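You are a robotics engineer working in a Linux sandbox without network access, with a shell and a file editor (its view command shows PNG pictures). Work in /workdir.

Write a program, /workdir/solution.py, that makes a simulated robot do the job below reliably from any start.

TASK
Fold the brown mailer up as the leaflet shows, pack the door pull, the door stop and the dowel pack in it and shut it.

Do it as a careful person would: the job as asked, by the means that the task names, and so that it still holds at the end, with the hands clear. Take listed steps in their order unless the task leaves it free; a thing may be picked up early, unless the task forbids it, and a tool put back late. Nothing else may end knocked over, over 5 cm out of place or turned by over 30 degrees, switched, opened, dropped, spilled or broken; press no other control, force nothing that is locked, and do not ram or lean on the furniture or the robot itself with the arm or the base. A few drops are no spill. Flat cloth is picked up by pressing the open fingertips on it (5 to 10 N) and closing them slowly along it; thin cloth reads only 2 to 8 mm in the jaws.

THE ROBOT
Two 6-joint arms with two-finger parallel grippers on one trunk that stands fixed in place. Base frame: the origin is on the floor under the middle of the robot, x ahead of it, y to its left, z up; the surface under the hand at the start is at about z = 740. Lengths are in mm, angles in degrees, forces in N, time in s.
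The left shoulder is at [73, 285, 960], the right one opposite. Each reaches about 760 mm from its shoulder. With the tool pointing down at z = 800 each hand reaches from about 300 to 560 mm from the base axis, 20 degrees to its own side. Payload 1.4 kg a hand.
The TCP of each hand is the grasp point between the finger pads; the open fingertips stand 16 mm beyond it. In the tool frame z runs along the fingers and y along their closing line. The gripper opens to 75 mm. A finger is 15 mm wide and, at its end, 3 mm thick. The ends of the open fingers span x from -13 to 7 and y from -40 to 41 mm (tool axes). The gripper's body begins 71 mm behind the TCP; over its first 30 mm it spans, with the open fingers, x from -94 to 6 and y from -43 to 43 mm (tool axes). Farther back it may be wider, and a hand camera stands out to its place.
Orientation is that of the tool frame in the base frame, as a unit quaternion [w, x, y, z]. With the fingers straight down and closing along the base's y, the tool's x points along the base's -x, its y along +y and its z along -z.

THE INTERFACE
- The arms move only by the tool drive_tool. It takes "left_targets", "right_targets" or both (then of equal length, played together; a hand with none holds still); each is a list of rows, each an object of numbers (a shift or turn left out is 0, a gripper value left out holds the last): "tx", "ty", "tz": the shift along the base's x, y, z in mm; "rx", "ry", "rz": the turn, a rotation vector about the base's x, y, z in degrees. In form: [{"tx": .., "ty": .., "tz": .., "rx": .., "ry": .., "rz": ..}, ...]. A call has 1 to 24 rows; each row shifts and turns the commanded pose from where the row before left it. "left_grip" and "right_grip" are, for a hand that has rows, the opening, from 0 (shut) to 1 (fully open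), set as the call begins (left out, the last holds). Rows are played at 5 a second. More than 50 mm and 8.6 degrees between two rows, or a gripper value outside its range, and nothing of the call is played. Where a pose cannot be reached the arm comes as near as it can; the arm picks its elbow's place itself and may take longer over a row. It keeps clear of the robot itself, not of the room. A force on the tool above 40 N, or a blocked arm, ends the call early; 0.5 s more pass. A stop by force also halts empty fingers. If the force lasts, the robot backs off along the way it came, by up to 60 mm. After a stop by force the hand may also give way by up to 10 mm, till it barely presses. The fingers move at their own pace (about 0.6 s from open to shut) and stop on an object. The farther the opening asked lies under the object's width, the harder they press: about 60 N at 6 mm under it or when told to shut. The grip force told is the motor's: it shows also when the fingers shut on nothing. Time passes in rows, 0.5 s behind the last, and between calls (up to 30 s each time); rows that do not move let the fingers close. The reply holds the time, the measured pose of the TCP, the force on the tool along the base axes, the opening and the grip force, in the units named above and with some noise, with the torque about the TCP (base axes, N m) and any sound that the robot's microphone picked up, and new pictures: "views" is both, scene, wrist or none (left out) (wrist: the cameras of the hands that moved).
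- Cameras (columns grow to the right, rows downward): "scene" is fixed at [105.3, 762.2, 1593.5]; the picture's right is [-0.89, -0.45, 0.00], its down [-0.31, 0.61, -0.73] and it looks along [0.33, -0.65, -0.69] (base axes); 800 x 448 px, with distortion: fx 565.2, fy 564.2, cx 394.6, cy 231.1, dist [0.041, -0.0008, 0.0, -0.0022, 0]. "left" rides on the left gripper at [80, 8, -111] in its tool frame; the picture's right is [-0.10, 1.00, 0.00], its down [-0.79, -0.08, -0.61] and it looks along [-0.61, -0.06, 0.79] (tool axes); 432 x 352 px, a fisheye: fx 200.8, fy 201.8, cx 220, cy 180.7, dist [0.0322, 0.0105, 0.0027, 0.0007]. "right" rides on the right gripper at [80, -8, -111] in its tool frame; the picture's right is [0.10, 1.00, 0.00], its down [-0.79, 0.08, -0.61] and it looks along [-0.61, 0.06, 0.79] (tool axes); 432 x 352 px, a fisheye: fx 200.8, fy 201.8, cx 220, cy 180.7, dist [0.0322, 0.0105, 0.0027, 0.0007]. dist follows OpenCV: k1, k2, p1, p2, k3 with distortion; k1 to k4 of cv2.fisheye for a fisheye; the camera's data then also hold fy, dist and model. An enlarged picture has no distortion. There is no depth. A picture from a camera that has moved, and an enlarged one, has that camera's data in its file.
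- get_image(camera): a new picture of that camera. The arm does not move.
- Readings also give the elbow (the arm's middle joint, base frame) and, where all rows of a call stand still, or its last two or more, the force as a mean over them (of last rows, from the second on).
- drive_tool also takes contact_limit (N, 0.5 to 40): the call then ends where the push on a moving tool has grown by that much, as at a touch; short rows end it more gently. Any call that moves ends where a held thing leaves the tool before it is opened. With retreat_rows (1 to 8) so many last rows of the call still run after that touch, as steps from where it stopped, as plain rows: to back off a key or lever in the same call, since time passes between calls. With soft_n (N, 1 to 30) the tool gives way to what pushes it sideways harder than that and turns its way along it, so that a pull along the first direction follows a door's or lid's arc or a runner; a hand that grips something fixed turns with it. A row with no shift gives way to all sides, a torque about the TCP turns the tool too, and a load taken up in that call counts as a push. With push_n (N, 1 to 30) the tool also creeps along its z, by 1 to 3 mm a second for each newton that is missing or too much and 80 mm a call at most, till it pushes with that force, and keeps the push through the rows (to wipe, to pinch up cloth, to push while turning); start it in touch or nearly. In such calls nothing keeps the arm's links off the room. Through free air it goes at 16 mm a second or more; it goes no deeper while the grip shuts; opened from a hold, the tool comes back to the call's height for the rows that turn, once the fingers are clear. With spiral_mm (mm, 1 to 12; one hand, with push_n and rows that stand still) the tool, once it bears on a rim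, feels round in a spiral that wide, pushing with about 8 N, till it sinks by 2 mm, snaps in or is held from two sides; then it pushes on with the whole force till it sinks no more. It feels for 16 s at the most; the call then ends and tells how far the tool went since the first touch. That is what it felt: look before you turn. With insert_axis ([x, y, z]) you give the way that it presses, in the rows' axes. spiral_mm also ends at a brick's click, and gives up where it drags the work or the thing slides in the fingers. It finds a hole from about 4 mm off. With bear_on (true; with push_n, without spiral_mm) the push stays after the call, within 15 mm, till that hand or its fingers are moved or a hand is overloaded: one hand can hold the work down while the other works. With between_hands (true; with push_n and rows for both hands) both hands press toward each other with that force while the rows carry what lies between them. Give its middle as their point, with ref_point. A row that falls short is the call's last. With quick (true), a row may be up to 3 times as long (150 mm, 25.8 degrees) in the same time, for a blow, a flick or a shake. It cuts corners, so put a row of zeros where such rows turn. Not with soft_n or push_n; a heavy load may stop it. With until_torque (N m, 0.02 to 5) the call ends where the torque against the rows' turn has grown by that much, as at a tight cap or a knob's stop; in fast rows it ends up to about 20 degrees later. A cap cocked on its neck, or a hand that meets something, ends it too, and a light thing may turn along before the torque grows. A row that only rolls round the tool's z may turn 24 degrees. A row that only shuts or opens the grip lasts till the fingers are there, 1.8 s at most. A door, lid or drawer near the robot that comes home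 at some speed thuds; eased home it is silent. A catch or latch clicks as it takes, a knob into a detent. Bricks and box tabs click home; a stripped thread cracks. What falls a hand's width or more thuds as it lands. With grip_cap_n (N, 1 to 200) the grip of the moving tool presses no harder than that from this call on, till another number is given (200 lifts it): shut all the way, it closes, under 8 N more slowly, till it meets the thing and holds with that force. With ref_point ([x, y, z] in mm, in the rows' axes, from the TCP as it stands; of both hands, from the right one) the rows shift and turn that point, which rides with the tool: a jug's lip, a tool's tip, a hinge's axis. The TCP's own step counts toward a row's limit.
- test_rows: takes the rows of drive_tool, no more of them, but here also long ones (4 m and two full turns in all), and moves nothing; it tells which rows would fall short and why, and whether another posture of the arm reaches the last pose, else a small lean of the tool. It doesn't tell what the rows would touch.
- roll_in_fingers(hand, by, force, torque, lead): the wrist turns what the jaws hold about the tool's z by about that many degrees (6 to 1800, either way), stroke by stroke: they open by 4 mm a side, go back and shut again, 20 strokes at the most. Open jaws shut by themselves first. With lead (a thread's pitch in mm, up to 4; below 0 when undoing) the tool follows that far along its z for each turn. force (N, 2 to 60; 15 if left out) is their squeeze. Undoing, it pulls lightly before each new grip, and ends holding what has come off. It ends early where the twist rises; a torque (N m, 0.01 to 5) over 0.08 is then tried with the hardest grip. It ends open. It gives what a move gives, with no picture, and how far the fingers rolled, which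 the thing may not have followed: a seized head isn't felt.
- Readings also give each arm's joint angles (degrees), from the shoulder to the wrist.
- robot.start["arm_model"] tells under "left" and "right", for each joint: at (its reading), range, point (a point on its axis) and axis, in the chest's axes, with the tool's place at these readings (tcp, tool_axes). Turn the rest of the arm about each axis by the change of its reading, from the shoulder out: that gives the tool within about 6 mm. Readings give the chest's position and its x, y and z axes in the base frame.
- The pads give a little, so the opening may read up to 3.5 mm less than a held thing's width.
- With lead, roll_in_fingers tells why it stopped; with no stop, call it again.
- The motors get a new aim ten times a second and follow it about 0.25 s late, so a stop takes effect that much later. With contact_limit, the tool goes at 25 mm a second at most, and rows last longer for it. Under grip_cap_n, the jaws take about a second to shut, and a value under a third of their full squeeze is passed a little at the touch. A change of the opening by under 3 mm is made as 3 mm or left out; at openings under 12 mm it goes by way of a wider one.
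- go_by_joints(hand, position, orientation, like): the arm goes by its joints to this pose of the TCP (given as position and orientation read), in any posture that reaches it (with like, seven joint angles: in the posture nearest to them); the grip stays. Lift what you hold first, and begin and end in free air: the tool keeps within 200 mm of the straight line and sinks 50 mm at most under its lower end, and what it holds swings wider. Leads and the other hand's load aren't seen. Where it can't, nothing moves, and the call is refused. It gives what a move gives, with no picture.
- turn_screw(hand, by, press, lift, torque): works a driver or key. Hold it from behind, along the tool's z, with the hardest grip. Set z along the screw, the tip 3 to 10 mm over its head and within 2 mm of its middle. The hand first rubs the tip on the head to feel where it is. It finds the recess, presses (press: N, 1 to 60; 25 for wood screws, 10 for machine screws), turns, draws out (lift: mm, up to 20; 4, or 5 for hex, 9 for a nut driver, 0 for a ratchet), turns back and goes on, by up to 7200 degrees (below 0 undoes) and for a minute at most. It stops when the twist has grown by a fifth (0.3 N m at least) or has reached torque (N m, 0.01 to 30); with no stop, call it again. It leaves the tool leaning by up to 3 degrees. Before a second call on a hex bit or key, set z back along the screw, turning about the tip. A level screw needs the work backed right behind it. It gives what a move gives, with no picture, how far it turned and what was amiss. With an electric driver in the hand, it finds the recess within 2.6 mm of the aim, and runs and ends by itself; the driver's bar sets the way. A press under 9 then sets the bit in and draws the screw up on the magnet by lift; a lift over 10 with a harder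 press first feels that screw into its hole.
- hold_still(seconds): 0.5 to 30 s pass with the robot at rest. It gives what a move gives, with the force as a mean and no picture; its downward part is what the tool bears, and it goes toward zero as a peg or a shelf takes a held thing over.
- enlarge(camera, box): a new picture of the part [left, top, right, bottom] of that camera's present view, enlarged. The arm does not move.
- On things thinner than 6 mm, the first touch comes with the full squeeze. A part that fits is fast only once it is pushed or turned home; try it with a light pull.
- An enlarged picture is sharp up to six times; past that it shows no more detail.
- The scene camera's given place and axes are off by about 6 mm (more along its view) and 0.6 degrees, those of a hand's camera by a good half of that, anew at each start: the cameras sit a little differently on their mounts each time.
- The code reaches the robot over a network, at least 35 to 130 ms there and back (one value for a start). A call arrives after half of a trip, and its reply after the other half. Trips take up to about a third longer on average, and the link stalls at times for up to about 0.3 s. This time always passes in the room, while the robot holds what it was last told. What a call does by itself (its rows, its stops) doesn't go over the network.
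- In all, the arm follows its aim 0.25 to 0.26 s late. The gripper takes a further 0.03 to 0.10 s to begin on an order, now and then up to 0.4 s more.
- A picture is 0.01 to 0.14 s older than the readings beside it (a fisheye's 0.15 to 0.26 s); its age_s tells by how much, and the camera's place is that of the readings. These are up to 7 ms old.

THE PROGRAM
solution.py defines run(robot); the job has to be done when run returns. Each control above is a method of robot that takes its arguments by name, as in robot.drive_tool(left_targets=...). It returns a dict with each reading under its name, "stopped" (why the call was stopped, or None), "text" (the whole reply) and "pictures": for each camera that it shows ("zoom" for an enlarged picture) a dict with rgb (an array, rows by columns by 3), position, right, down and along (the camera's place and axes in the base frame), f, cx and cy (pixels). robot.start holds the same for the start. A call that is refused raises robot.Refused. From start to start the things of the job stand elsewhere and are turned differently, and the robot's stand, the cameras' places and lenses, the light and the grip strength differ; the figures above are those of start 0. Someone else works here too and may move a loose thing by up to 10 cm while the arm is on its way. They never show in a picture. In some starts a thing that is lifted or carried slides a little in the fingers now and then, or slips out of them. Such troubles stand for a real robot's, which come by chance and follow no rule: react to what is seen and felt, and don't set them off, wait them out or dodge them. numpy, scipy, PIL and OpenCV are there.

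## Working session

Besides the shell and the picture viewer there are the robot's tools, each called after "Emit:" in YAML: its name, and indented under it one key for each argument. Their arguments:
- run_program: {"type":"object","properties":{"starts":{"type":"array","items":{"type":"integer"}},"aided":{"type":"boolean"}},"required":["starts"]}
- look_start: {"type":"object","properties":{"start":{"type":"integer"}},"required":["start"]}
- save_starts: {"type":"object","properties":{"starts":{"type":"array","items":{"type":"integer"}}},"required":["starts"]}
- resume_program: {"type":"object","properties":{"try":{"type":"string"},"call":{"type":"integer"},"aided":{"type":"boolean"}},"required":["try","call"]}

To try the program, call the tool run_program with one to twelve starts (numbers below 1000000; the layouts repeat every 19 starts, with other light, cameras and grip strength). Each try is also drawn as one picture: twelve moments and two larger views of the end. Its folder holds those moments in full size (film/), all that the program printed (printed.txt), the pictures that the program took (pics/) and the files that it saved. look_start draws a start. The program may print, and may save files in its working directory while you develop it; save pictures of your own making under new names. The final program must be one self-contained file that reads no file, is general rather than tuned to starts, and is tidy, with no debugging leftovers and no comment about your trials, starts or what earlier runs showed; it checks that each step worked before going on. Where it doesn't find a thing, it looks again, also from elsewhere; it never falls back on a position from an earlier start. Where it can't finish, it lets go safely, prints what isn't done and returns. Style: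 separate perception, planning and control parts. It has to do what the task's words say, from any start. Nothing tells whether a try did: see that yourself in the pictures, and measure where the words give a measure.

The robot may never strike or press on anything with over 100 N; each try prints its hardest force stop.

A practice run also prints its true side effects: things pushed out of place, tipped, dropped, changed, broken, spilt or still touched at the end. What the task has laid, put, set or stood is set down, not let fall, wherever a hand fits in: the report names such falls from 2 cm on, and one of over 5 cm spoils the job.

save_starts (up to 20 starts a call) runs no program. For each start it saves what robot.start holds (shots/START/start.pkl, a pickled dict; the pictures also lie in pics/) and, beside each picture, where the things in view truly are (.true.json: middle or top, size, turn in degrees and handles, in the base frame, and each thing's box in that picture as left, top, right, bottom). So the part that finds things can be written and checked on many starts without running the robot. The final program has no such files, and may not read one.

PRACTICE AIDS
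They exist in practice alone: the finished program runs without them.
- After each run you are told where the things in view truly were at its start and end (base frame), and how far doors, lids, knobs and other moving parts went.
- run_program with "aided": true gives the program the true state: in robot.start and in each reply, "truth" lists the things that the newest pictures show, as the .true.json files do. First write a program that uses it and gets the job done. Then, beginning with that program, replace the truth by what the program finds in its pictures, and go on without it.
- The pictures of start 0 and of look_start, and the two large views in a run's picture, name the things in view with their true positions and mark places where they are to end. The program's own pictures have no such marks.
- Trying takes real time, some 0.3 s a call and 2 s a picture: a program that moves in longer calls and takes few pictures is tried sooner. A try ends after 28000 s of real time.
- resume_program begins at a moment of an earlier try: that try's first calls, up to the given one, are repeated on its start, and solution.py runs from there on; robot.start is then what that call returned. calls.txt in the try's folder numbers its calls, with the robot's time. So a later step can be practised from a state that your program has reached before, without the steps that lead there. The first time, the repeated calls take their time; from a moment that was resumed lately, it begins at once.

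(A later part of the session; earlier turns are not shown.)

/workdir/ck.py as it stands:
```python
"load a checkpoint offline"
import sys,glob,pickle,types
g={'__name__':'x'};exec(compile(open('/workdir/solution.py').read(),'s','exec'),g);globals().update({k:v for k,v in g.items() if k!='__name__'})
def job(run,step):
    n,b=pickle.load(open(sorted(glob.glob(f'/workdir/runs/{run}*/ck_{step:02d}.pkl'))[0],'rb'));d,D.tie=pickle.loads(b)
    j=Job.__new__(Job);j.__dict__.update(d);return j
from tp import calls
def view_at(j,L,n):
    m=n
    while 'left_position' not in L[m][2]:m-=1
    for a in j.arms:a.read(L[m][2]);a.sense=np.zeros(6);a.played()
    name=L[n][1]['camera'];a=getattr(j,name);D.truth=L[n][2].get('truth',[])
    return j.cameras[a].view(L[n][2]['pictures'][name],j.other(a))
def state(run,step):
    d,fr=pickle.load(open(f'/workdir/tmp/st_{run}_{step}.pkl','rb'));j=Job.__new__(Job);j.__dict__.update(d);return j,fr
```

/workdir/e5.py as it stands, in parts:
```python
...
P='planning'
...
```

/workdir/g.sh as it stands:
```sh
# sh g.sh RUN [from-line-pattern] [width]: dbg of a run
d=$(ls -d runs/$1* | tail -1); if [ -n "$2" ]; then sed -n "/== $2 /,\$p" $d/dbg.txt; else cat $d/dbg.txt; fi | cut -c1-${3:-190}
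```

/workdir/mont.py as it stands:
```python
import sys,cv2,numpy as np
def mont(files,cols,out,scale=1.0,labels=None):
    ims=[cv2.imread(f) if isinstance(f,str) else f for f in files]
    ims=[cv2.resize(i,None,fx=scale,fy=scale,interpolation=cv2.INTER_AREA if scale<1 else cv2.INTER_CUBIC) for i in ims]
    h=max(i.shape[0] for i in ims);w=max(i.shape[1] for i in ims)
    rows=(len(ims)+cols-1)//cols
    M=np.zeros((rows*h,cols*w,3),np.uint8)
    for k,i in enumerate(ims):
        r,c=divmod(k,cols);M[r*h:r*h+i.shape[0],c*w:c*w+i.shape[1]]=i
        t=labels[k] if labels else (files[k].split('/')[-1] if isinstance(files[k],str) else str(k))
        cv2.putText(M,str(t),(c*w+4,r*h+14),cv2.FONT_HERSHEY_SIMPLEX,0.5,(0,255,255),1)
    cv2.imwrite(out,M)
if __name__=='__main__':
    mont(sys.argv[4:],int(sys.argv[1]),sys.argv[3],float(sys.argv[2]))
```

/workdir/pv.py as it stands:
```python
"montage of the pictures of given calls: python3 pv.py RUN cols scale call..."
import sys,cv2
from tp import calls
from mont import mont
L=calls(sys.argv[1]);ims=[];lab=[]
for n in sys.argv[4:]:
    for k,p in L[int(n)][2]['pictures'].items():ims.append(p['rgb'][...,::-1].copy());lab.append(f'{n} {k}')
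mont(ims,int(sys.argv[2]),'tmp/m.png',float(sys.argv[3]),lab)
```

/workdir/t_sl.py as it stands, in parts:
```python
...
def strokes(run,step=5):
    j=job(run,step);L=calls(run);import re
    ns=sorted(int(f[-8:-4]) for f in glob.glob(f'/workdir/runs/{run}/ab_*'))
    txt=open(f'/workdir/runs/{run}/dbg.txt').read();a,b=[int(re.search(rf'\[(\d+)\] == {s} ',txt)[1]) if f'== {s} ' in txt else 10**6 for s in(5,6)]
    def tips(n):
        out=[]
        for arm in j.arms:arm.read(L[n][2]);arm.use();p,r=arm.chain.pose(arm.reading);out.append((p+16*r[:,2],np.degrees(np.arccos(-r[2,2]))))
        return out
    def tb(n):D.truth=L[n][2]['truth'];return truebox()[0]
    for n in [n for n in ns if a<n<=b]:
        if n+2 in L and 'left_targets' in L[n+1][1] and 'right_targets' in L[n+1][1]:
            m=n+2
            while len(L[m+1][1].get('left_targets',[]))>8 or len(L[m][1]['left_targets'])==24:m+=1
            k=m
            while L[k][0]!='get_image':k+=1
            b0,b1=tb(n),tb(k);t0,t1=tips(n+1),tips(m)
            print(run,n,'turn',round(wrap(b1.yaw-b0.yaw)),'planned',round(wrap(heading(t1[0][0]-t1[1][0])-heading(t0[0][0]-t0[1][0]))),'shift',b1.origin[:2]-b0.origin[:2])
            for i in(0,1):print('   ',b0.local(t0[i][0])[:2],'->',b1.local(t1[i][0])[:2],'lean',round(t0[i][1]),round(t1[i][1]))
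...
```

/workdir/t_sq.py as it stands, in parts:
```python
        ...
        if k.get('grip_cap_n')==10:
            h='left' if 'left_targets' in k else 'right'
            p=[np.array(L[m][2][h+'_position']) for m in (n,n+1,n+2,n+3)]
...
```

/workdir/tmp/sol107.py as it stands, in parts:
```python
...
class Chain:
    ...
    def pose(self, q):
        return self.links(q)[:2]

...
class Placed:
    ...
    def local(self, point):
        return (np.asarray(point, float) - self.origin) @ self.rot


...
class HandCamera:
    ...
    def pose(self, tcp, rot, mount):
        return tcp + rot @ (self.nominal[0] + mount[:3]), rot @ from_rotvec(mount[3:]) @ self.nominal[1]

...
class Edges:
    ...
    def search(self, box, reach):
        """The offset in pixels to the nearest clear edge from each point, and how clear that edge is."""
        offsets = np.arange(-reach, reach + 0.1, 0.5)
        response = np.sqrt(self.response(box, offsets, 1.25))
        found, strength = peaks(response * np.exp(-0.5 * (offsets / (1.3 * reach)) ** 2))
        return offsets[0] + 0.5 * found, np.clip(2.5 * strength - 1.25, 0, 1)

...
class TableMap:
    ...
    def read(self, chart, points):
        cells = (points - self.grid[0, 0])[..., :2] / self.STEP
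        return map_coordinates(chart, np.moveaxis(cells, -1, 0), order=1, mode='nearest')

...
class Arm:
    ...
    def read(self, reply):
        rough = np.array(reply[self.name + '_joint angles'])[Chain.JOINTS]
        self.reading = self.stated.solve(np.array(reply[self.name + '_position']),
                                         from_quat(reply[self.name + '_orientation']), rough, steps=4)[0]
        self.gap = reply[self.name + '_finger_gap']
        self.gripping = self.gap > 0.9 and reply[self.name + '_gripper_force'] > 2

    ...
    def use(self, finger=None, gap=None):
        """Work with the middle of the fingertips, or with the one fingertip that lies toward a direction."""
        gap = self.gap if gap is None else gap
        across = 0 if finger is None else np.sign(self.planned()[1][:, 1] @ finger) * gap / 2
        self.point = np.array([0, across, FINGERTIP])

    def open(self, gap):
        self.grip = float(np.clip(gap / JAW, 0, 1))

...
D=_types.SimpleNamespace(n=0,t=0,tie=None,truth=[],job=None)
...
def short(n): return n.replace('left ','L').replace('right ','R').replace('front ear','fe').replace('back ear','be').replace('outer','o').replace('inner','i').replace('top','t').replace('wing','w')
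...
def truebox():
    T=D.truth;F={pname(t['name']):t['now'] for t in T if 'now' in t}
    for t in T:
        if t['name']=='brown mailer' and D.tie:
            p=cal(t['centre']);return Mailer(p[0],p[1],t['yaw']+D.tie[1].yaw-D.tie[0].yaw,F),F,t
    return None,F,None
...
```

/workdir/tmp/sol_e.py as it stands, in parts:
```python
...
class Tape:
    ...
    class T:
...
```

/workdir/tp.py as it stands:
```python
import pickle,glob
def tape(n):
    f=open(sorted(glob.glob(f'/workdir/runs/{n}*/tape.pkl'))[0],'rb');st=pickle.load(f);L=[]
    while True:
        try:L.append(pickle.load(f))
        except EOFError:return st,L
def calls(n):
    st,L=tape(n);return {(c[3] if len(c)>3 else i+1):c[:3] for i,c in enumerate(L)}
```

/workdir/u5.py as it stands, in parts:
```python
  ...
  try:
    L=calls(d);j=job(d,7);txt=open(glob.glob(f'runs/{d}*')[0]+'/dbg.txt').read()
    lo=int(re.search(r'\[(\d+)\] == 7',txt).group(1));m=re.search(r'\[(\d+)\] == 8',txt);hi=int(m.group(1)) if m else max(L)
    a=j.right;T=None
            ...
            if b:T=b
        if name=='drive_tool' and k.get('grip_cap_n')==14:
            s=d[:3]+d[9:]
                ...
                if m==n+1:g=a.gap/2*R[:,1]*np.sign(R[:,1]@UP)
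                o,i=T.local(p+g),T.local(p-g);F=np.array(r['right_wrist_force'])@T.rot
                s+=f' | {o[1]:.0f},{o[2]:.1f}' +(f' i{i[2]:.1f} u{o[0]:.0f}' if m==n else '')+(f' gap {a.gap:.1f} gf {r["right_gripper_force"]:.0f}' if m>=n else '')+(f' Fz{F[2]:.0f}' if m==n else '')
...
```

```bash
cd /workdir && sh g.sh 107_start34 19 230 | grep -v '^\[[0-9]*\]    true' | sed -e 's/back=9[01] front=[89][0-9]//; s/[LR][iot]=[89][0-9] //g; s/[LR][fb]e=[89][0-9] //g' | cut -c1-190 | head -64
```

```text
[481] == 19 shut the lid  t=1122 cpu=87
[484] see lid/116 q 0.91 432 9 -86 d [-2.5  1.6] -0.3 
[489] see lid/190 q 0.93 432 9 -86 d [-2.6  2.3] -0.2 
[501] see q 0.92 527 17 -86 d [-1.2  1.3] -0.2 lid=40(38) Rw=93(88) Lw=90(90)
[537] see q 0.99 581 -184 -64 d [ 0.3 -0.6] 0.1 lid=46(44) tuck=53(58) Rw=93(88) Lw=89(88)
[539] ins TRUE 579 -185 -63.6 tilt 0  Lw=88 lid=44 Rw=88 tuck=58
[539]     A [-47.7 -82.1 197.3] B [-47.3 -19.6 212.7] err [ 1.4  0.1 -1.5] K [  0.  -25.7 162. ] tip [  0.  -90.6 147.2] L [-46.3  73.3  42.7]
[541] see q 0.98 580 -185 -64 d [1.  0.5] -0.2 lid=47(44) tuck=52(58) Rw=93(88) Lw=89(88)
[543] ins TRUE 579 -185 -63.6 tilt 0  Lw=88 lid=44 Rw=88 tuck=58
[543]     A [-52.4 -76.9 157.4] B [-52.5 -14.3 172.6] err [ 1.8 -1.7  1.1] K [  0.  -25.7 162. ] tip [  0.  -90.6 147.2] L [-46.   73.3  43.2]
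[545] ins TRUE 578 -186 -63.6 tilt 0  Lw=88 lid=44 Rw=88 tuck=68
[545]     A [-52.7 -69.4 143.8] B [-52.5  -6.8 158.9] err [ 2.  -2.2  2.6] K [  0.  -25.6 162. ] tip [  0.  -86.7 135.5] L [-45.6  73.4  43.2]
[547] ins TRUE 579 -186 -62.6 tilt 0  Lw=88 lid=45 Rw=88 tuck=90
[547]     A [-53.5 -58.8 128. ] B [-51.8   3.9 142.9] err [ 2.8 -2.7 -1.6] K [ -0.  -25.7 161.7] tip [ -0.  -72.  113.8] L [-44.6  72.2  44.8]
[549] ins TRUE 579 -186 -62.6 tilt 0  Lw=88 lid=45 Rw=88 tuck=106
[549]     A [-53.6 -48.2 120.5] B [-51.9  14.5 135.5] err [ 2.5 -2.1 -0.3] K [  0.  -25.7 161.7] tip [  0.  -57.6 103.2] L [-44.3  72.2  45.1]
[551] ins TRUE 579 -186 -62.6 tilt 0  Lw=88 lid=45 Rw=88 tuck=123
[551]     A [-54.  -34.3 115.4] B [-52.5  28.1 131.3] err [1.7 0.5 0.2] K [  0.  -25.5 161.8] tip [ -0.  -38.5  96.5] L [-44.3  72.2  45.5]
[553] ins TRUE 579 -186 -62.6 tilt 0  Lw=88 lid=52 Rw=88 tuck=125
[553]     A [-54.7 -37.4 101.9] B [-53.2  25.1 117.4] err [ 1.1  0.9 -3.6] K [  0.  -36.  149.5] tip [ -0.  -38.1  83. ] L [-44.2  72.3  45.9]
[555] ins TRUE 579 -186 -62.6 tilt 0  Lw=88 lid=53 Rw=88 tuck=124
[555]     A [-56.2 -39.2  95.6] B [-54.7  23.3 111.3] err [-0.3  1.6  0.5] K [  0.  -37.3 147.8] tip [ -0.  -39.4  81.2] L [-44.1  72.   46.1]
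[557] ins TRUE 578 -186 -62.6 tilt 0  Lw=89 lid=56 Rw=89 tuck=126
[557]     A [-56.6 -38.1  86.8] B [-55.3  23.2 103.4] err [-1.2  4.7  2.1] K [ -0.  -41.1 142.2] tip [ -0.  -37.4  75.8] L [-43.4  72.9  47. ]
[559] ins TRUE 578 -186 -63.6 tilt 0  Lw=89 lid=58 Rw=89 tuck=127
[559]     A [-55.8 -39.1  83.3] B [-55.6  22.2 100.3] err [-1.2  7.1  9.2] K [  0.  -43.1 139.1] tip [ -0.  -36.2  72.9] L [-44.6  72.1  47.7]
[561] ins TRUE 578 -186 -63.6 tilt 0  Lw=89 lid=58 Rw=89 tuck=127
[561]     A [-54.5 -39.9  83.1] B [-54.2  21.7 100.3] err [0.2 6.5 9.1] K [  0.  -43.3 138.8] tip [  0.  -36.3  72.5] L [-44.9  73.3  46.5]
[563] see lid/195 tuck/108 q 0.98 583 -186 -64 d [-1.8  1.5] 0.0 lid=57(55) tuck=73(75) Rw=93(88) Lw=89(88)
[563] SETBACK the tuck did not go in ['close_box:2759', 'press_lid:2898']
[563]  l tip [-137.7   82.9   61.7] err [-3.1 -0.9 -6. ] [-0.8  0.7 -0.2] gap 0.0
[563]  r tip [-43.4 -43.4 166.3] err [ 1.3  2.6 -0.9] [-0.   0.3  0.3] gap 74.7
[564]  TRUE 582 -188 -63.6 tilt 0  Lw=88 lid=55 Rw=88 tuck=75
[573] see lid/59 tuck/8 Rw/0 Lw/22 q 0.98 583 -185 -65 lid=54(55) tuck=79(75) Rw=85(88) Lw=81(88)
[575] lid press r tip [  0.9 -32.1  81.4] err [0.9 2.8 5.7] [ 0.7 -0.6  0.5] gap 74.7
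[579] see lid/62 tuck/8 q 0.99 582 -186 -65 lid=67(66) tuck=62(60) Rw=85(89) Lw=80(89)
[579] SETBACK the lid did not stay shut ['close_box:2759', 'press_lid:2911']
[579]  l tip [-157.6   21.1  159.2] err [-0.6 -2.3  0.8] [-0.4  0.1 -0.5] gap 0.0
[579]  r tip [ 117.7 -420.7  222. ] err [-0.3 -0.5  2. ] [-0.1  0.  -0.1] gap 74.7
[580]  TRUE 582 -188 -63.6 tilt 0  Lw=89 lid=66 Rw=89 tuck=60
[586] see lid/63 tuck/5 Rw/0 Lw/7 q 0.96 582 -186 -65 d [-2.   0.8] -1.6 lid=68(66) tuck=61(60) Rw=14(89) Lw=68(89)
[590] see lid/116 tuck/60 Rw/2 Lw/14 q 0.92 582 -186 -64 d [-1.9  0.8] -0.8 lid=68(72) tuck=64(60) Rw=14(89) Lw=68(89)
[592] SETBACK the fingers missed the card ['close_box:2751', 'bring_back:2579', 'grip_wall:2591', 'nip:2113']
[592]  l tip [-737.   -18.   221.3] err [-2.2 -2.1  1.3] [-0.1  0.2  0.2] gap 0.0
[592]  r tip [-31.5 -57.7  76.9] err [-1.5  5.6 25.4] [ 1.5 -0.7  0.4] gap 0.0
[593]  TRUE None  Lw=89 lid=87 Rw=89 tuck=48
[600] see lid/64 tuck/8 Rw/3 Lw/8 q 0.99 585 -184 -65 lid=70(68) tuck=61(60) Rw=14(89) Lw=65(89)
[604] see lid/133 tuck/97 Rw/3 Lw/11 q 0.95 586 -185 -65 lid=70(72) tuck=62(60) Rw=14(89) Lw=65(89)
[606] SETBACK the fingers missed the card ['close_box:2751', 'bring_back:2579', 'grip_wall:2591', 'nip:2113']
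[606]  l tip [-736.5  -25.9  220.8] err [-1.4 -1.3  0.8] [-0.1  0.2  0.2] gap 0.0
[606]  r tip [-31.  -55.5  77.1] err [-1.   7.8 25.6] [ 1.8 -0.8  0.4] gap 0.0
[607]  TRUE None  Lw=89 lid=87 Rw=89 tuck=47
[612]  TRUE None front=91 tuck=60
[612] END t=1410
```

```bash
cd /workdir && cat > u6.py <<'EOF'
"tips in the true box frame: python3 u6.py RUN STEP first last"
import sys
from ck import *
d=sys.argv[1];L=calls(d);j=job(d,int(sys.argv[2]));T=None
for n in range(1,int(sys.argv[4])+1):
    if n not in L:continue
    name,k,r=L[n]
    if isinstance(r,str):continue
    if r.get('pictures'):
        D.truth=r.get('truth',[]);b,F,t=truebox()
        if b:T=b
    if n<int(sys.argv[3]):continue
    s=f'{n} {name[:5]} t={r.get("t",0):.0f}'
    for a in j.arms:
        if a.name+'_targets' in k:
            a.read(r);a.use();p,R=a.pose(a.reading)
            s+=f" {a.name[0]}[{len(k[a.name+'_targets'])}] {T.local(p)} gap {a.gap} g{r[a.name+'_gripper_force']:.0f} F{(np.array(r[a.name+'_wrist_force'])@T.rot).round()}"
    print(s)
EOF
python3 u6.py 107_start38 14 343 368; python3 u6.py 107_start37 14 280 312 | head -0; grep -n '== 14\|== 15' runs/107_start37/dbg.txt; python3 pv.py 107_start38 3 1.2 343 369 375
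```

```text
343 get_i t=0
344 drive t=866 l[17] [-114.1   35.3   53.4] gap 28.1 g0 F[-0. -2. -1.]
345 drive t=869 l[6] [-113.5   37.3   54.4] gap 2.6 g13 F[-1. -4.  1.]
346 drive t=871 l[9] [-108.7   15.6   40.6] gap 2.6 g13 F[2. 4. 2.]
347 drive t=872 l[4] [-108.4   15.6   40.9] gap 2.6 g12 F[1. 4. 2.]
348 drive t=874 l[2] [-107.6   16.    40.8] gap 2.6 g13 F[1. 1. 0.]
349 drive t=875 l[3] [-107.5   18.3   44.7] gap 27.8 g0 F[ 0.  1. -1.]
350 drive t=876 l[3] [-106.2  -12.8   96.8] gap 27.8 g0 F[ 1.  2. -0.]
351 drive t=881 l[20] [-294.2  -11.7   23. ] gap 0.0 g46 F[ 2. -2.  2.]
352 drive t=883 l[7] [-281.   -14.3    4.6] gap 0.0 g46 F[ 0. -1.  1.] r[7] [ 55.9 -64.9  59.8] gap 2.6 g37 F[-1.  2. -2.]
353 drive t=885 l[5] [-240.1  -14.7    4.6] gap 0.0 g46 F[-2.  2. -2.]
354 drive t=887 l[8] [-209.2  -14.7   51.8] gap 0.0 g46 F[-3.  1. -2.] r[8] [ 52.  -68.2  50.2] gap 2.6 g37 F[1. 1. 7.]
355 drive t=889 l[4] [-209.7  -14.8   50.9] gap 54.5 g0 F[-3. -0. -3.]
356 drive t=890 l[6] [-165.5  -15.8   78.6] gap 54.5 g0 F[-1.  2. -1.]
357 drive t=892 l[4] [-164.5  -15.9   79. ] gap 44.4 g0 F[-2.  1. -2.]
358 drive t=898 l[24] [-115.2  -18.3   20. ] gap 44.4 g1 F[-2. -3.  1.]
359 drive t=900 l[11] [-111.4  -15.    15. ] gap 21.5 g16 F[ 1.  1. -0.]
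360 drive t=902 l[6] [-111.8  -16.1   14.6] gap 20.9 g17 F[-0. -1.  8.]
361 drive t=904 l[6] [-111.6  -16.2   14.5] gap 20.9 g8 F[1. 1. 6.]
362 drive t=906 l[6] [-113.4  -16.1   16.6] gap 44.1 g1 F[ 2.  2. -1.]
363 drive t=908 l[6] [-108.8  -26.8  106.8] gap 44.1 g0 F[ 1.  2. -0.]
364 drive t=908 r[2] [ 50.9 -67.1  51.2] gap 2.6 g37 F[ 2. -1.  1.]
365 drive t=910 r[3] [ 51.8 -68.1  50.4] gap 39.7 g0 F[ 1. -2.  1.]
366 drive t=911 r[3] [ 85.7 -64.4 101.9] gap 39.7 g0 F[ 0.  0. -2.]
367 drive t=917 r[24] [ 450.8 -187.   223.4] gap 39.7 g0 F[-0.  0. -1.]
368 drive t=919 l[11] [-92.5 -58.9 214.3] gap 44.1 g0 F[ 1. -1. -1.]
76:[302] == 14 roll the left side wall over and click it home  t=733 cpu=60
80:[338] == 15 roll the right side wall over and click it home  t=813 cpu=63Exception ignored on flushing sys.stdout:
BrokenPipeError: [Errno 32] Broken pipe
```

View /workdir/tmp/m.png

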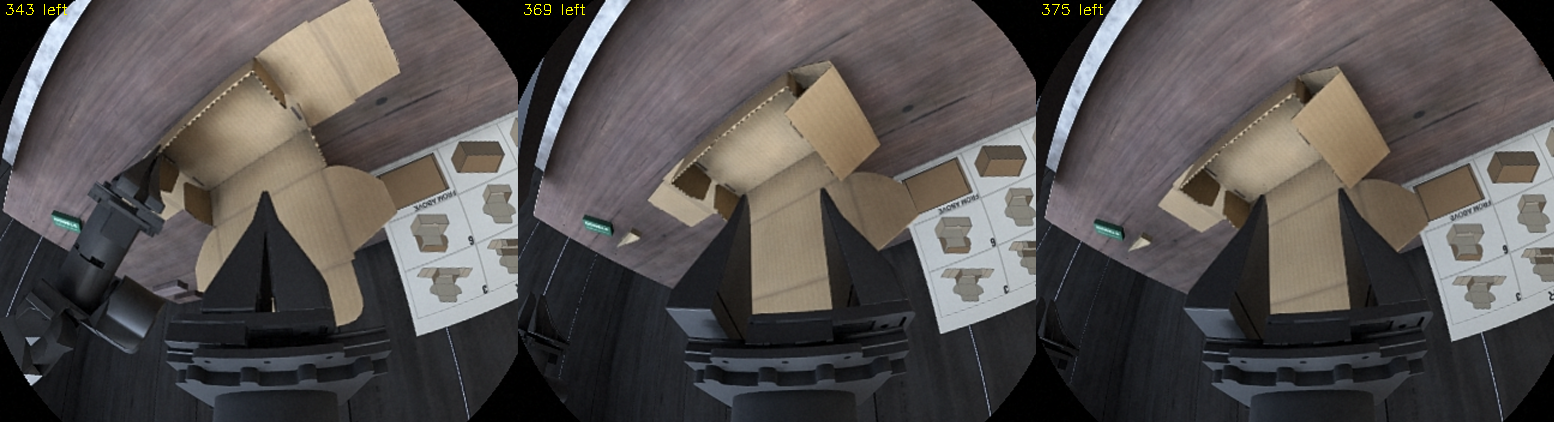

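```bash
cd /workdir && python3 u6.py 107_start37 14 306 324 2>&1 | cut -c1-110; cat > u7.py <<'EOF'
"roll outcomes over many runs"
import sys,re,glob
from ck import *
for d in sys.argv[1:]:
  try:
    L=calls(d);j=job(d,14);T=None;ns=sorted(L)
    for n in ns:
        name,k,r=L[n]
        if isinstance(r,str):continue
        if r.get('pictures'):
            D.truth=r.get('truth',[]);b,F,t=truebox()
            if b:T=b
            if 'back' in F:bk=F['back']
        if name=='drive_tool' and k.get('grip_cap_n')==4:
            a=j.left if 'left_targets' in k else j.right;s=f'{d[:3]}{d[9:]} {a.name[0]} back0 {bk:.0f}'
            for m in (n-3,n-2,n):
                a.read(L[m][2]);a.use();p,R=a.pose(a.reading);s+=f' | {T.local(p)} {a.gap}'
            for m in range(n+3,n+14):
                if L[m][2].get('pictures'):
                    D.truth=L[m][2].get('truth',[]);b,F,t=truebox();s+=' -> '+' '.join(f'{short(k)}={F[k]:.0f}' for k in ('back',a.name+' outer',a.name+' top',a.name+' inner') if k in F);break
            print(s)
  except Exception as e:print(d,repr(e))
EOF
python3 u7.py 091_start19 091_start25 091_start28 091_start29 091_start30 091_start32 091_start35 099_start20 099_start22 099_start23 099_start24 099_start27 099_start33  107_start34 107_start37 107_start38
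```

```text
306 drive t=741 l[7] [-93.  -37.4 215.4] gap 0.0 g4 F[-2. -4. -2.]
307 get_i t=0
308 drive t=746 l[17] [-103.2   37.9   53.4] gap 28.0 g0 F[-2. -3.  0.]
309 drive t=749 l[6] [-104.3   40.9   54.4] gap 2.7 g14 F[-2. -3.  2.]
310 drive t=752 l[9] [-104.7   20.2   42.2] gap 2.7 g9 F[1. 3. 2.]
311 drive t=753 l[4] [-104.9   20.3   42.5] gap 2.7 g10 F[2. 4. 2.]
312 drive t=754 l[2] [-105.7   21.5   43.9] gap 2.7 g9 F[ 0.  1. -1.]
313 drive t=755 l[3] [-106.8   21.9   44.1] gap 27.7 g0 F[-0.  1. -1.]
314 drive t=756 l[3] [-103.7   -8.3   96.1] gap 27.7 g0 F[ 1.  1. -1.]
315 drive t=762 l[21] [-291.9  -10.6   23.5] gap 0.0 g0 F[ 2. -2.  2.]
316 drive t=764 l[7] [-278.6  -13.5    5.4] gap 0.0 g0 F[ 0. -0.  1.] r[7] [ 61.7 -61.   57.5] gap 2.7 g33 F[-
317 drive t=765 l[5] [-235.9  -16.2    5.4] gap 0.0 g0 F[-1.  1. -2.]
318 drive t=767 l[8] [-206.1  -12.2   52.1] gap 0.0 g0 F[-3.  1. -2.] r[8] [ 58.8 -62.5  47. ] gap 2.7 g34 F[1
319 drive t=769 l[4] [-206.2  -13.2   50.3] gap 55.1 g0 F[-3.  1. -1.]
320 drive t=771 l[6] [-162.2  -13.1   77.2] gap 55.1 g0 F[-1.  3. -2.]
321 drive t=772 l[4] [-161.8  -13.3   77.5] gap 44.0 g0 F[-1.  2. -2.]
322 drive t=778 l[24] [-101.8  -11.7   25.5] gap 44.2 g1 F[ 0. -2.  3.]
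323 drive t=781 l[11] [-109.4   -9.2   27.8] gap 20.8 g14 F[1. 1. 4.]
324 drive t=783 l[6] [-108.5  -10.    26.1] gap 20.3 g17 F[-1. -1. 11.]
09119 l back0 73 | [-101.4  -11.8   25.8] 44.5 | [-106.7   -9.8   25.9] 20.5 | [-107.7  -10.4   25.2] 18.5 -> back=86 Lo=90 Lt=78 Li=101
09119 r back0 88 | [103.7 -10.9  27.7] 44.5 | [109.7  -7.9  29.9] 20.8 | [109.4  -8.7  27.4] 19.2 -> back=88 Ro=90 Rt=77 Ri=102
091_start25 IndexError('list index out of range')
091_start28 IndexError('list index out of range')
091_start29 IndexError('list index out of range')
091_start30 IndexError('list index out of range')
09132 l back0 74 | [-104.9  -14.9   25.5] 44.4 | [-111.9  -13.1   27.2] 20.4 | [-111.7  -14.1   25.8] 20.4 -> back=87 Lo=90 Lt=78 Li=102
09132 r back0 88 | [105.3 -10.6  25.6] 44.6 | [112.8  -8.8  28.2] 21.0 | [112.4  -9.9  26.7] 20.8 -> back=88 Ro=90 Rt=77 Ri=102
091_start35 IndexError('list index out of range')
09920 l back0 74 | [-104.9  -16.    25.7] 43.7 | [-112.   -13.8   28. ] 19.9 | [-111.3  -14.9   26.3] 19.9 -> back=89 Lo=90 Lt=76 Li=103
09920 r back0 89 | [101.8 -11.3  26.3] 44.5 | [107.4  -9.9  27.4] 22.2 | [108.6 -10.8  26.1] 19.8 -> back=89 Ro=90 Rt=79 Ri=100
09922 l back0 73 | [-106.3  -14.4   24.9] 44.1 | [-113.7  -11.9   26.9] 20.3 | [-112.7  -13.1   25.4] 20.2 -> back=88 Lo=90 Lt=78 Li=101
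09922 r back0 88 | [101.6 -12.2  26.3] 44.5 | [108.4  -9.6  28.3] 19.4 | [108.3 -10.6  25.6] 20.2 -> back=89 Ro=90 Rt=80 Ri=100
09923 l back0 71 | [-107.   -14.1   25.5] 44.3 | [-114.4  -11.3   28.2] 20.9 | [-114.   -12.6   26.2] 20.9 -> back=86 Lo=90 Lt=76 Li=103
09923 r back0 88 | [100.2 -11.2  25.9] 44.3 | [107.7  -8.9  27.6] 19.8 | [106.8  -9.9  25.6] 19.4 -> back=88 Ro=90 Rt=78 Ri=101
09924 l back0 76 | [-107.1  -12.3   22.5] 43.8 | [-111.7   -9.8   23. ] 21.1 | [-111.8  -10.7   21.3] 20.6 -> back=84 Lo=90 Lt=69 Li=110
09927 l back0 73 | [-102.8  -14.8   26.5] 43.7 | [-109.3  -12.7   28.3] 20.2 | [-108.3  -13.9   26.6] 20.2 -> back=86 Lo=90 Lt=76 Li=103
09927 r back0 88 | [103.  -14.1  25.9] 44.0 | [110.8 -11.1  28.4] 20.4 | [109.4 -12.2  25.9] 20.3 -> back=88 Ro=90 Rt=77 Ri=102
09933 l back0 78 | [-102.2  -13.7   26.7] 44.2 | [-108.4  -11.7   28.3] 19.0 | [-108.2  -12.9   25.7] 19.5 -> back=91 Lo=90 Lt=80 Li=100
09933 r back0 91 | [103.8 -17.5  28.6] 42.6 | [115.8 -14.4  31.3] 21.6 | [114.6 -15.6  29. ] 21.8 -> back=91 Ro=90 Rt=76 Ri=103
10734 l back0 75 | [-105.4  -13.4   26.7] 44.8 | [-111.   -11.8   28. ] 20.0 | [-110.9  -12.4   26.3] 19.6 -> back=86 Lo=90 Lt=78 Li=102
10734 r back0 88 | [102.8 -11.8  27.4] 43.7 | [110.   -9.7  29.4] 20.4 | [109.3 -10.9  27.3] 20.0 -> back=88 Ro=90 Rt=77 Ri=103
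10737 l back0 73 | [-101.8  -11.7   25.5] 44.2 | [-109.4   -9.2   27.8] 20.8 | [-108.5  -10.1   25.9] 20.7 -> back=86 Lo=90 Lt=75 Li=104
10737 r back0 88 | [102.7 -15.3  24.3] 44.0 | [110.3 -12.9  26.3] 20.3 | [110.2 -13.9  23.8] 20.2 -> back=88 Ro=90 Rt=79 Ri=100
10738 l back0 73 | [-115.2  -18.3   20. ] 44.4 | [-111.4  -15.    15. ] 21.5 | [-111.6  -16.2   14.5] 20.9 -> back=83 Lo=51 Lt=34 Li=70
```

```bash
cd /workdir && cat > u8.py <<'EOF'
"back wall push: hand place at the peak, and the rest"
import sys,re,glob
from ck import *
for d in sys.argv[1:]:
  try:
    L=calls(d);j=job(d,8);txt=open(glob.glob(f'runs/{d}*')[0]+'/dbg.txt').read()
    lo=int(re.search(r'\[(\d+)\] == 8',txt).group(1));hi=int(re.search(r'\[(\d+)\] == 9',txt).group(1));a=j.right;s=d[:3]+d[9:];P=[]
    for n in range(lo,hi+1):
        name,k,r=L[n]
        if isinstance(r,str):continue
        if r.get('pictures'):
            D.truth=r.get('truth',[]);b,F,t=truebox()
            if b:T=b
            if 'back' in F:bk=F['back']
        if len(k.get('right_targets',[]))==4 and 'left_targets' not in k:
            a.read(r);a.use();p=T.local(a.pose(a.reading)[0]);P.append((p,r['t'],np.array(r['right_wrist_force'])@T.rot))
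    m=re.findall(r'back=\d+\((\d+)\)',txt[txt.find('== 9'):txt.find('== 14')])
    print(s,P[0][0],P[-1][0],f'ang {180-np.degrees(np.arctan2(P[-1][0][2]-1.5,64-P[-1][0][1])):.0f} dt {P[-1][1]-P[0][1]:.0f}',P[-1][2].round(),'rest',bk,'then',' '.join(m))
  except Exception as e:print(d,repr(e))
EOF
python3 u8.py 091_start19 091_start32 099_start20 099_start22 099_start23 099_start24 099_start27 099_start33 107_start26 107_start34 107_start37 107_start38; python3 u6.py 107_start38 9 215 224 | cut -c1-150
```

```text
09119 [63.4 21.6 27.9] [62.1 18.8 24. ] ang 154 dt 7 [ 4.  5. 17.] rest 89.0 then 89 88 88 86 76 76 76 76 76 76 72 72 72 72
09132 [61.  19.  28.7] [60.6 16.7 24.5] ang 154 dt 7 [ 1.  2. 13.] rest 90.0 then 90 89 89 87 77 77 77 77 77 77 78 74 74 74 74
09920 [56.7 14.9 31.2] [56.4 13.9 27.7] ang 152 dt 7 [ 1.  1. 18.] rest 89.5 then 90 88 87 87 86 77 78 78 78 78 78 73 74 74 74
09922 [60.  21.5 28.6] [58.9 19.8 26.7] ang 150 dt 7 [ 7.  4. 18.] rest 87.9 then 88 86 86 84 76 75 75 75 75 75 75 75 76 72 73 73 73
09923 [57.5 17.2 31.6] [56.7 17.  29.2] ang 149 dt 8 [ 4.  3. 18.] rest 86.1 then 86 85 85 82 72 73 73 73 73 73 70 71 71 71
09924 [57.7 20.3 30.5] [56.3 19.  27.3] ang 150 dt 8 [ 5.  3. 19.] rest 87.2 then 87 87 87 85 75 76 76 76 76 76 76 75 76 76 76 76
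09927 [56.  16.2 34.4] [56.  16.  29.8] ang 150 dt 9 [ 2. -0. 19.] rest 86.2 then 86 84 84 82 74 75 75 75 75 75 75 72 73 73 73 73
09933 [59.9 19.4 36.5] [59.3 15.8 26. ] ang 153 dt 8 [ 3.  2. 19.] rest 92.2 then 92 88 88 87 82 82 82 82 82 82 83 77 78 78 78
10726 [57.7 18.4 33.4] [56.8 16.2 28.1] ang 151 dt 9 [ 3. -1. 18.] rest 90.1 then 90 89 88 88 87 78 78 78 78 78 78 79 79 79 79 79 79 79 79 79 79
10734 [58.5  8.3 36.4] [51.2 33.2 21.2] ang 147 dt 8 [ 3. -2. 14.] rest 89.7 then 90 89 89 88 79 79 79 79 79 79 79 74 75 75 75
10737 [61.8 23.2 27.3] [60.  20.8 26.8] ang 150 dt 7 [ 6.  8. 18.] rest 86.2 then 86 86 86 83 75 75 75 75 75 75 75 72 72 72 73
10738 [56.3 19.3 30. ] [56.  19.  28.7] ang 149 dt 7 [ 1.  3. 17.] rest 86.1 then 86 82 82 82 82 82 81 81 80 72 73 73 73 73 73 74 72 73 73
215 get_i t=0
216 drive t=502 r[14] [38.7 21.4  1.2] gap 0.0 g42 F[-0.  0. 16.]
217 drive t=508 l[24] [-47.4 -44.2  35.5] gap 0.0 g46 F[ 1. -9.  2.]
218 drive t=510 l[5] [-47.7 -37.   19.3] gap 0.0 g46 F[ 0. -7.  5.]
219 hold_ t=517
220 drive t=520 l[13] [ -71.3 -110.9  130.1] gap 0.0 g46 F[ 2. -0. -0.]
221 drive t=523 r[9] [ 63.3 -27.2 106. ] gap 0.0 g43 F[-2. -0.  0.]
222 drive t=529 r[24] [417.8 188.6 222.5] gap 0.0 g43 F[-0.  3.  1.]
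223 drive t=530 r[2] [428.  185.2 222.1] gap 0.0 g43 F[-1.  2.  1.]
224 drive t=535 l[21] [  -1.4 -104.5  221.1] gap 0.0 g47 F[-1. -3. -1.]
```

```bash
cd /workdir && sh g.sh 107_start37 19 230 | grep -v '^\[[0-9]*\]    true' | sed -e 's/back=9[01] front=[89][0-9]//; s/[LR][iot]=[89][0-9] //g; s/[LR][fb]e=[89][0-9] //g' | cut -c1-190 | sed -n '1,22p;38,50p'; python3 u6.py 107_start37 19 488 495 | cut -c1-170;  python3 u6.py 107_start37 19 510 512 | cut -c1-170; python3 u6.py 107_start37 19 527 531 | cut -c1-170
```

```text
[485] == 19 shut the lid  t=1142 cpu=84
[488] see lid/118 q 0.93 440 23 -87 d [0.4 1.5] -0.1 
[493] see lid/161 q 0.91 441 22 -87 d [1.1 2.7] -0.1 Rw=12(0)
[495] SETBACK the fingers missed the card ['close_box:2752', 'fold_wings:2785', 'nip:2113']
[495]  l tip [-142.    64.3  155.7] err [ 1.   0.5 -3.7] [-0.3  0.1 -0.1] gap 2.4
[495]  r tip [142.9  61.3 167.1] err [0.9 6.  7.7] [ 2.8 -0.3 -0.3] gap 0.0
[496]  TRUE 440 34 -86.1 tilt 0 back=90 Rt=90
[505] see lid/109 tuck/13 Rw/3 Lw/27 q 0.95 442 32 -87 d [2.1 1.5] -0.6 
[510] see lid/159 tuck/12 Rw/13 Lw/58 q 0.91 444 32 -87 d [2.4 2.9] -0.9 tuck=-8(-0) Rw=12(1)
[512] SETBACK the fingers missed the card ['close_box:2752', 'fold_wings:2785', 'nip:2113']
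[512]  l tip [-142.3   63.9  156.1] err [ 0.7 -0.2 -3.3] [-0.6  0.   0.1] gap 2.4
[512]  r tip [141.4  58.8 166.2] err [-0.6  5.   7. ] [ 2.4  0.2 -0.1] gap 0.0
[513]  TRUE 442 45 -86.1 tilt 0 back=90 Lw=-2 Rt=90
[521] see lid/101 tuck/14 Rw/7 Lw/24 q 0.95 444 44 -86 d [2.1 1.3] -0.3 
[526] see lid/157 tuck/13 Rw/9 Lw/45 q 0.93 445 44 -87 d [2.3 2.6] -0.5 tuck=-11(-0)
[539] see q 0.95 527 15 -86 d [-1.   2.3] -0.4 lid=44(38) tuck=-9(-0) Rw=91(88) Lw=90(90)
[577] see q 0.99 582 -198 -63 d [ 0.8 -0.8] -0.4 lid=52(50) tuck=51(52) Rw=91(88) Lw=90(88)
[579] ins TRUE 580 -197 -63.1 tilt 0  Lw=88 lid=50 Rw=88 tuck=52
[579]     A [-47.7 -84.  195.8] B [-47.  -22.1 211.1] err [-0.1 -0.8 -3.6] K [  0.  -34.1 152.6] tip [  0.  -98.9 137.2] L [-45.9  73.8  39.4]
[581] see q 0.99 581 -199 -63 d [1.5 0.4] 0.3 lid=52(50) tuck=50(52) Rw=91(88) Lw=90(88)
[583] ins TRUE 580 -198 -63.1 tilt 0  Lw=88 lid=50 Rw=88 tuck=52
[583]     A [-52.6 -86.9 141.6] B [-52.8 -24.8 156.1] err [ 0.5 -4.9 -4. ] K [  0.  -34.  152.8] tip [  0.  -98.8 137.5] L [-46.2  74.1  40.8]
[599]     A [-56.2 -39.9  80.5] B [-56.2  21.8  98.2] err [-1.6  9.   6.3] K [  0.  -46.  133.3] tip [  0.  -38.   67.2] L [-43.6  70.7  49.5]
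[601] ins TRUE 582 -198 -62.1 tilt 0  Lw=89 lid=62 Rw=89 tuck=125
[601]     A [-55.3 -40.5  79.6] B [-55.2  21.3  97.3] err [-0.7  8.4  5.4] K [  0.  -46.4 132.5] tip [  0.  -38.   66.5] L [-43.8  72.2  49.7]
[603] see lid/24 tuck/28 q 0.97 583 -199 -62 d [0.5 1.1] -0.1 lid=62(60) tuck=105(106) Rw=91(89) Lw=90(89)
[605] lid press r tip [ -1.1 -31.3  74.5] err [-1.1  3.3 -1.7] [ 1.2 -0.7  0.8] gap 74.8
[610] see lid/28 tuck/2 q 0.89 585 -202 -63 d [4.6 1.1] -1.2 lid=92(91) tuck=90(89) Rw=91(89) Lw=90
[611]  TRUE 582 -199 -62.1 tilt 0  lid=91 Rw=89 tuck=89
[614] END t=1420
488 get_i t=0
489 drive t=1160 r[24] [181.4  66.7 198.5] gap 33.5 g0 F[-1. -4. -1.]
490 drive t=1160 r[1] [179.7  67.6 199.1] gap 33.5 g0 F[-1. -5. -2.]
491 drive t=1163 l[11] [-179.3   67.   197.9] gap 32.1 g0 F[ 0. -4. -1.]
492 hold_ t=1164
493 get_i t=0
494 drive t=1168 l[6] [-139.5   67.5  156.7] gap 32.1 g0 F[-0.  1.  2.] r[6] [144.4  61.2 167.1] gap 33.5 g0 F[2. 2. 2.]
495 drive t=1171 l[6] [-139.7   66.7  154.9] gap 2.4 g30 F[-1. -1.  3.] r[6] [142.8  63.5 167.2] gap 0.0 g4 F[-0.  1.  0.]
510 get_i t=0
511 drive t=1211 l[6] [-137.6   69.9  155.8] gap 32.4 g0 F[-0.  1.  2.] r[6] [144.5  57.8 166.5] gap 32.0 g0 F[1. 3. 4.]
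512 drive t=1215 l[6] [-137.8   68.5  155.3] gap 2.4 g24 F[-1. -1.  4.] r[6] [143.4  59.3 166.4] gap 0.0 g0 F[0. 2. 0.]
527 drive t=1253 l[6] [-137.7   67.8  155.6] gap 32.4 g0 F[-0.  4.  0.] r[6] [143.4  60.6 153.5] gap 32.0 g0 F[-1.  5.  0.]
528 drive t=1256 l[6] [-137.8   67.8  155.9] gap 2.4 g25 F[-0.  3. -0.] r[6] [143.4  61.  153.6] gap 2.4 g26 F[-0.  3.  0.]
529 drive t=1260 l[18] [-88.9  20.8 154.9] gap 2.4 g25 F[-2. -1. -1.] r[18] [ 95.   13.6 152.1] gap 2.4 g25 F[ 3. -3. -0.]
530 drive t=1264 l[12] [-90.  -18.6 113.3] gap 2.4 g25 F[1. 1. 2.] r[12] [ 96.4 -24.7 106.4] gap 2.4 g25 F[ 0. -0.  2.]
531 drive t=1269 l[24] [-61.2  56.8 111.9] gap 2.4 g25 F[-0. -2.  4.] r[24] [135.8  53.5 104.3] gap 2.4 g25 F[ 2. -2.  4.]
```

```bash
cd /workdir && grep -n '^def \|^class ' f/perception.py | tr '\n' ';' | cut -c1-1500; echo; sed -n '/^class MailerFit/,/^class TableMap/p' f/perception.py | head -150
```

```text
4:class View:;86:def gripper_solids(gap):;99:class HandCamera:;148:def table_grid(x_range, y_range, step, height=TABLE):;153:def pitch(grid):;157:def peaks(curves):;164:def robust_step(misfit, spread, offset=0.0, weight=1.0, least=0.4):;176:def search_blank(view, near=None):;200:def register(view, blank):;224:def sight_blank(view, blank):;230:def fit_arms(sightings, blank):;258:class Edges:;316:class Areas:;355:def varied(box, names, change):;364:class MailerFit:;438:def search_mailer(guess, view, reach=170):;456:def fit_mailer(guess, views, doubts, shift):;468:class TableMap:;523:def likeness(view, name, grid, seen):;534:def silhouette(faces, eye, grid):;543:def moments(points):;548:def match_ware(ware, eye, grid, patch, seen):;561:def patches(view, name, grid, seen):;569:def sight_ware(view, name, grid, box, table):;585:def find_wares(views, name, box, table,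 near=None):;605:def find_packed(view, name, box):;

class MailerFit:
    """A mailer fitted to some views; doubts tell how far each fold may be from the guess, shift how far its place."""
    CAMERA_SPREAD = [0.35, 0.35, 0.5, 0.12, 0.12, 0.06]

    def __init__(self, guess, views, doubts, shift=12):
        self.guess, self.taken = guess, views
        self.names = sorted(doubts, key=lambda name: list(PANELS).index(name.split('+')[-1]))
        self.spread = np.r_[shift / 4, shift / 4, shift / 12, [doubts[name] / 4 for name in self.names],
                            self.CAMERA_SPREAD * len(views)]
        self.change, self.centre, self.lead = np.zeros(len(self.spread)), np.zeros(len(self.spread)), {}
        self.refine(16, 10, 6)
        for _ in range(2):
            box, views = self.state(self.change)
            areas = [Areas(box, view) for view in views]
            jumps = [self.scan(3 + i, doubts[name], views, areas) for i, name in enumerate(self.names)]
            self.refine(8, 5, 3)
            if max(jumps, default=0) < 8:
                break
        self.box, self.views = self.state(self.change)
        edges, areas = Edges(self.box, self.views[-1]), Areas(self.box, self.views[-1])
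        self.quality = min(edges.found(self.box), 2 * areas.found(self.box) - 1)
        self.support = edges.support(self.box) + areas.support(self.box)

    def state(self, change):
        cameras = change[3 + len(self.names):].reshape(-1, 6)
        return varied(self.guess, self.names, change), [view.moved(c) for view, c in zip(self.taken, cameras)]

    def scan(self, index, doubt, views, areas):
        """Try a fold over its whole range, by areas and, where those leave it open, by edges; gives how far it went."""
        name, before = self.names[index - 3], self.change[index]

        @lru_cache(None)
        def rough(angle):
            self.change[index] = angle
            box = varied(self.guess, self.names, self.change)
            sunk = max(0, TABLE - 4 - min(face[:, 2].min() for face in box.faces()))
            return sum(a.support(box) for a in areas) - sunk - 4 * np.log(1 + (angle / doubt) ** 2), box

        @lru_cache(None)
        def worth(angle):
            value, box = rough(angle)
            return value + sum(Edges(box, view).support(box) for view in views)

        most = {'lid': 95, 'tuck': 120, 'wing': 105}.get(name.split()[-1], 140)
        low, high = (-30, 30) if '+' in name else np.array([-66, most]) - self.guess.folds[name]
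        angles = sorted(np.arange(low, high, 2.5 if name.endswith(('back', 'lid')) else 5), key=lambda a: -rough(a)[0])
        rivals = [angle for angle in angles[:40 if doubt >= 15 else 5] if rough(angle)[0] > rough(before)[0] - 40]
        best = max([before, *rivals], key=worth)
        others = [angle for angle in angles if abs(angle - best) > 22]
        self.lead[name] = worth(best) - max(worth(angle) for angle in others if angle in [others[0], *rivals])
        self.change[index] = best
        self.centre[index] = best * (abs(best) > doubt / 2)
        return abs(best - before)

    def refine(self, *reaches):
        """Draw the mailer's edges onto those in the views, sought so many pixels away."""
        for reach in reaches:
            box, views = self.state(self.change)
            edges = [Edges(box, view) for view in views]
            found = [e.search(box, reach) for e in edges]
            targets = [e.pixels(box) + f[0][:, None] * e.normal for e, f in zip(edges, found)]
            weight = np.concatenate([f[1] * np.where(e.free, 1, 0.35) for e, f in zip(edges, found)])
            if weight.sum() < 12:
                return

            def misfit(step):
                moved, cameras = self.state(self.change + step)
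                return np.concatenate([((view.project(moved.carried(e.panel, e.points)) - target) * e.normal).sum(1)
                                       for view, e, target in zip(cameras, edges, targets)])

            for _ in range(2):
                self.change += robust_step(misfit, self.spread, self.change - self.centre, weight, 0.4 + reach / 4)[0]


def search_mailer(guess, view, reach=170):
    """Rough pose of a mailer that has been moved: where its shape covers most card and its surroundings least."""
    chance = np.random.default_rng(0)
    body = guess.local(chance.permutation(guess.cloud())[:200])
    ring = guess.local(chance.permutation(guess.carried(RIM_PANEL, RIM_POINT + 18 * RIM_OUT))[:500])
    shifts = table_grid((-reach, reach + 1), (-reach, reach + 1), 10, 0).reshape(-1, 1, 3)
    best = None
    for spin in range(-40, 41, 4):
        box = guess.at(guess.x, guess.y, guess.yaw + spin)
        around = box.point(ring)[np.isinf(box.cast(view.place, box.point(ring))[0])]
        covered, surrounded = (view.sample(view.card, view.project(points + shifts)).mean(1)
                               for points in (box.point(body), around))
        score = covered - surrounded
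        if best is None or score.max() > best[0]:
            best = score.max(), box.at(*(box.origin + shifts[score.argmax(), 0])[:2], box.yaw)
    return best[1]


def fit_mailer(guess, views, doubts, shift):
    """The best fit to the newest view: near the guess and with the older views if that is good, else farther off."""
    view, flat = views[-1], guess.cloud()[:, 2].max() < TABLE + 40
    fit = MailerFit(guess, views, doubts, shift)
    for search in (lambda: search_mailer(guess, view), lambda: fit.box,
                   lambda: search_blank(view).folded(guess.folds) if flat else guess):
        if fit.quality < 0.82:
            other = MailerFit(search(), [view], doubts, 25)
            fit = other if other.support > fit.support + 15 else fit
    return fit


class TableMap:
```

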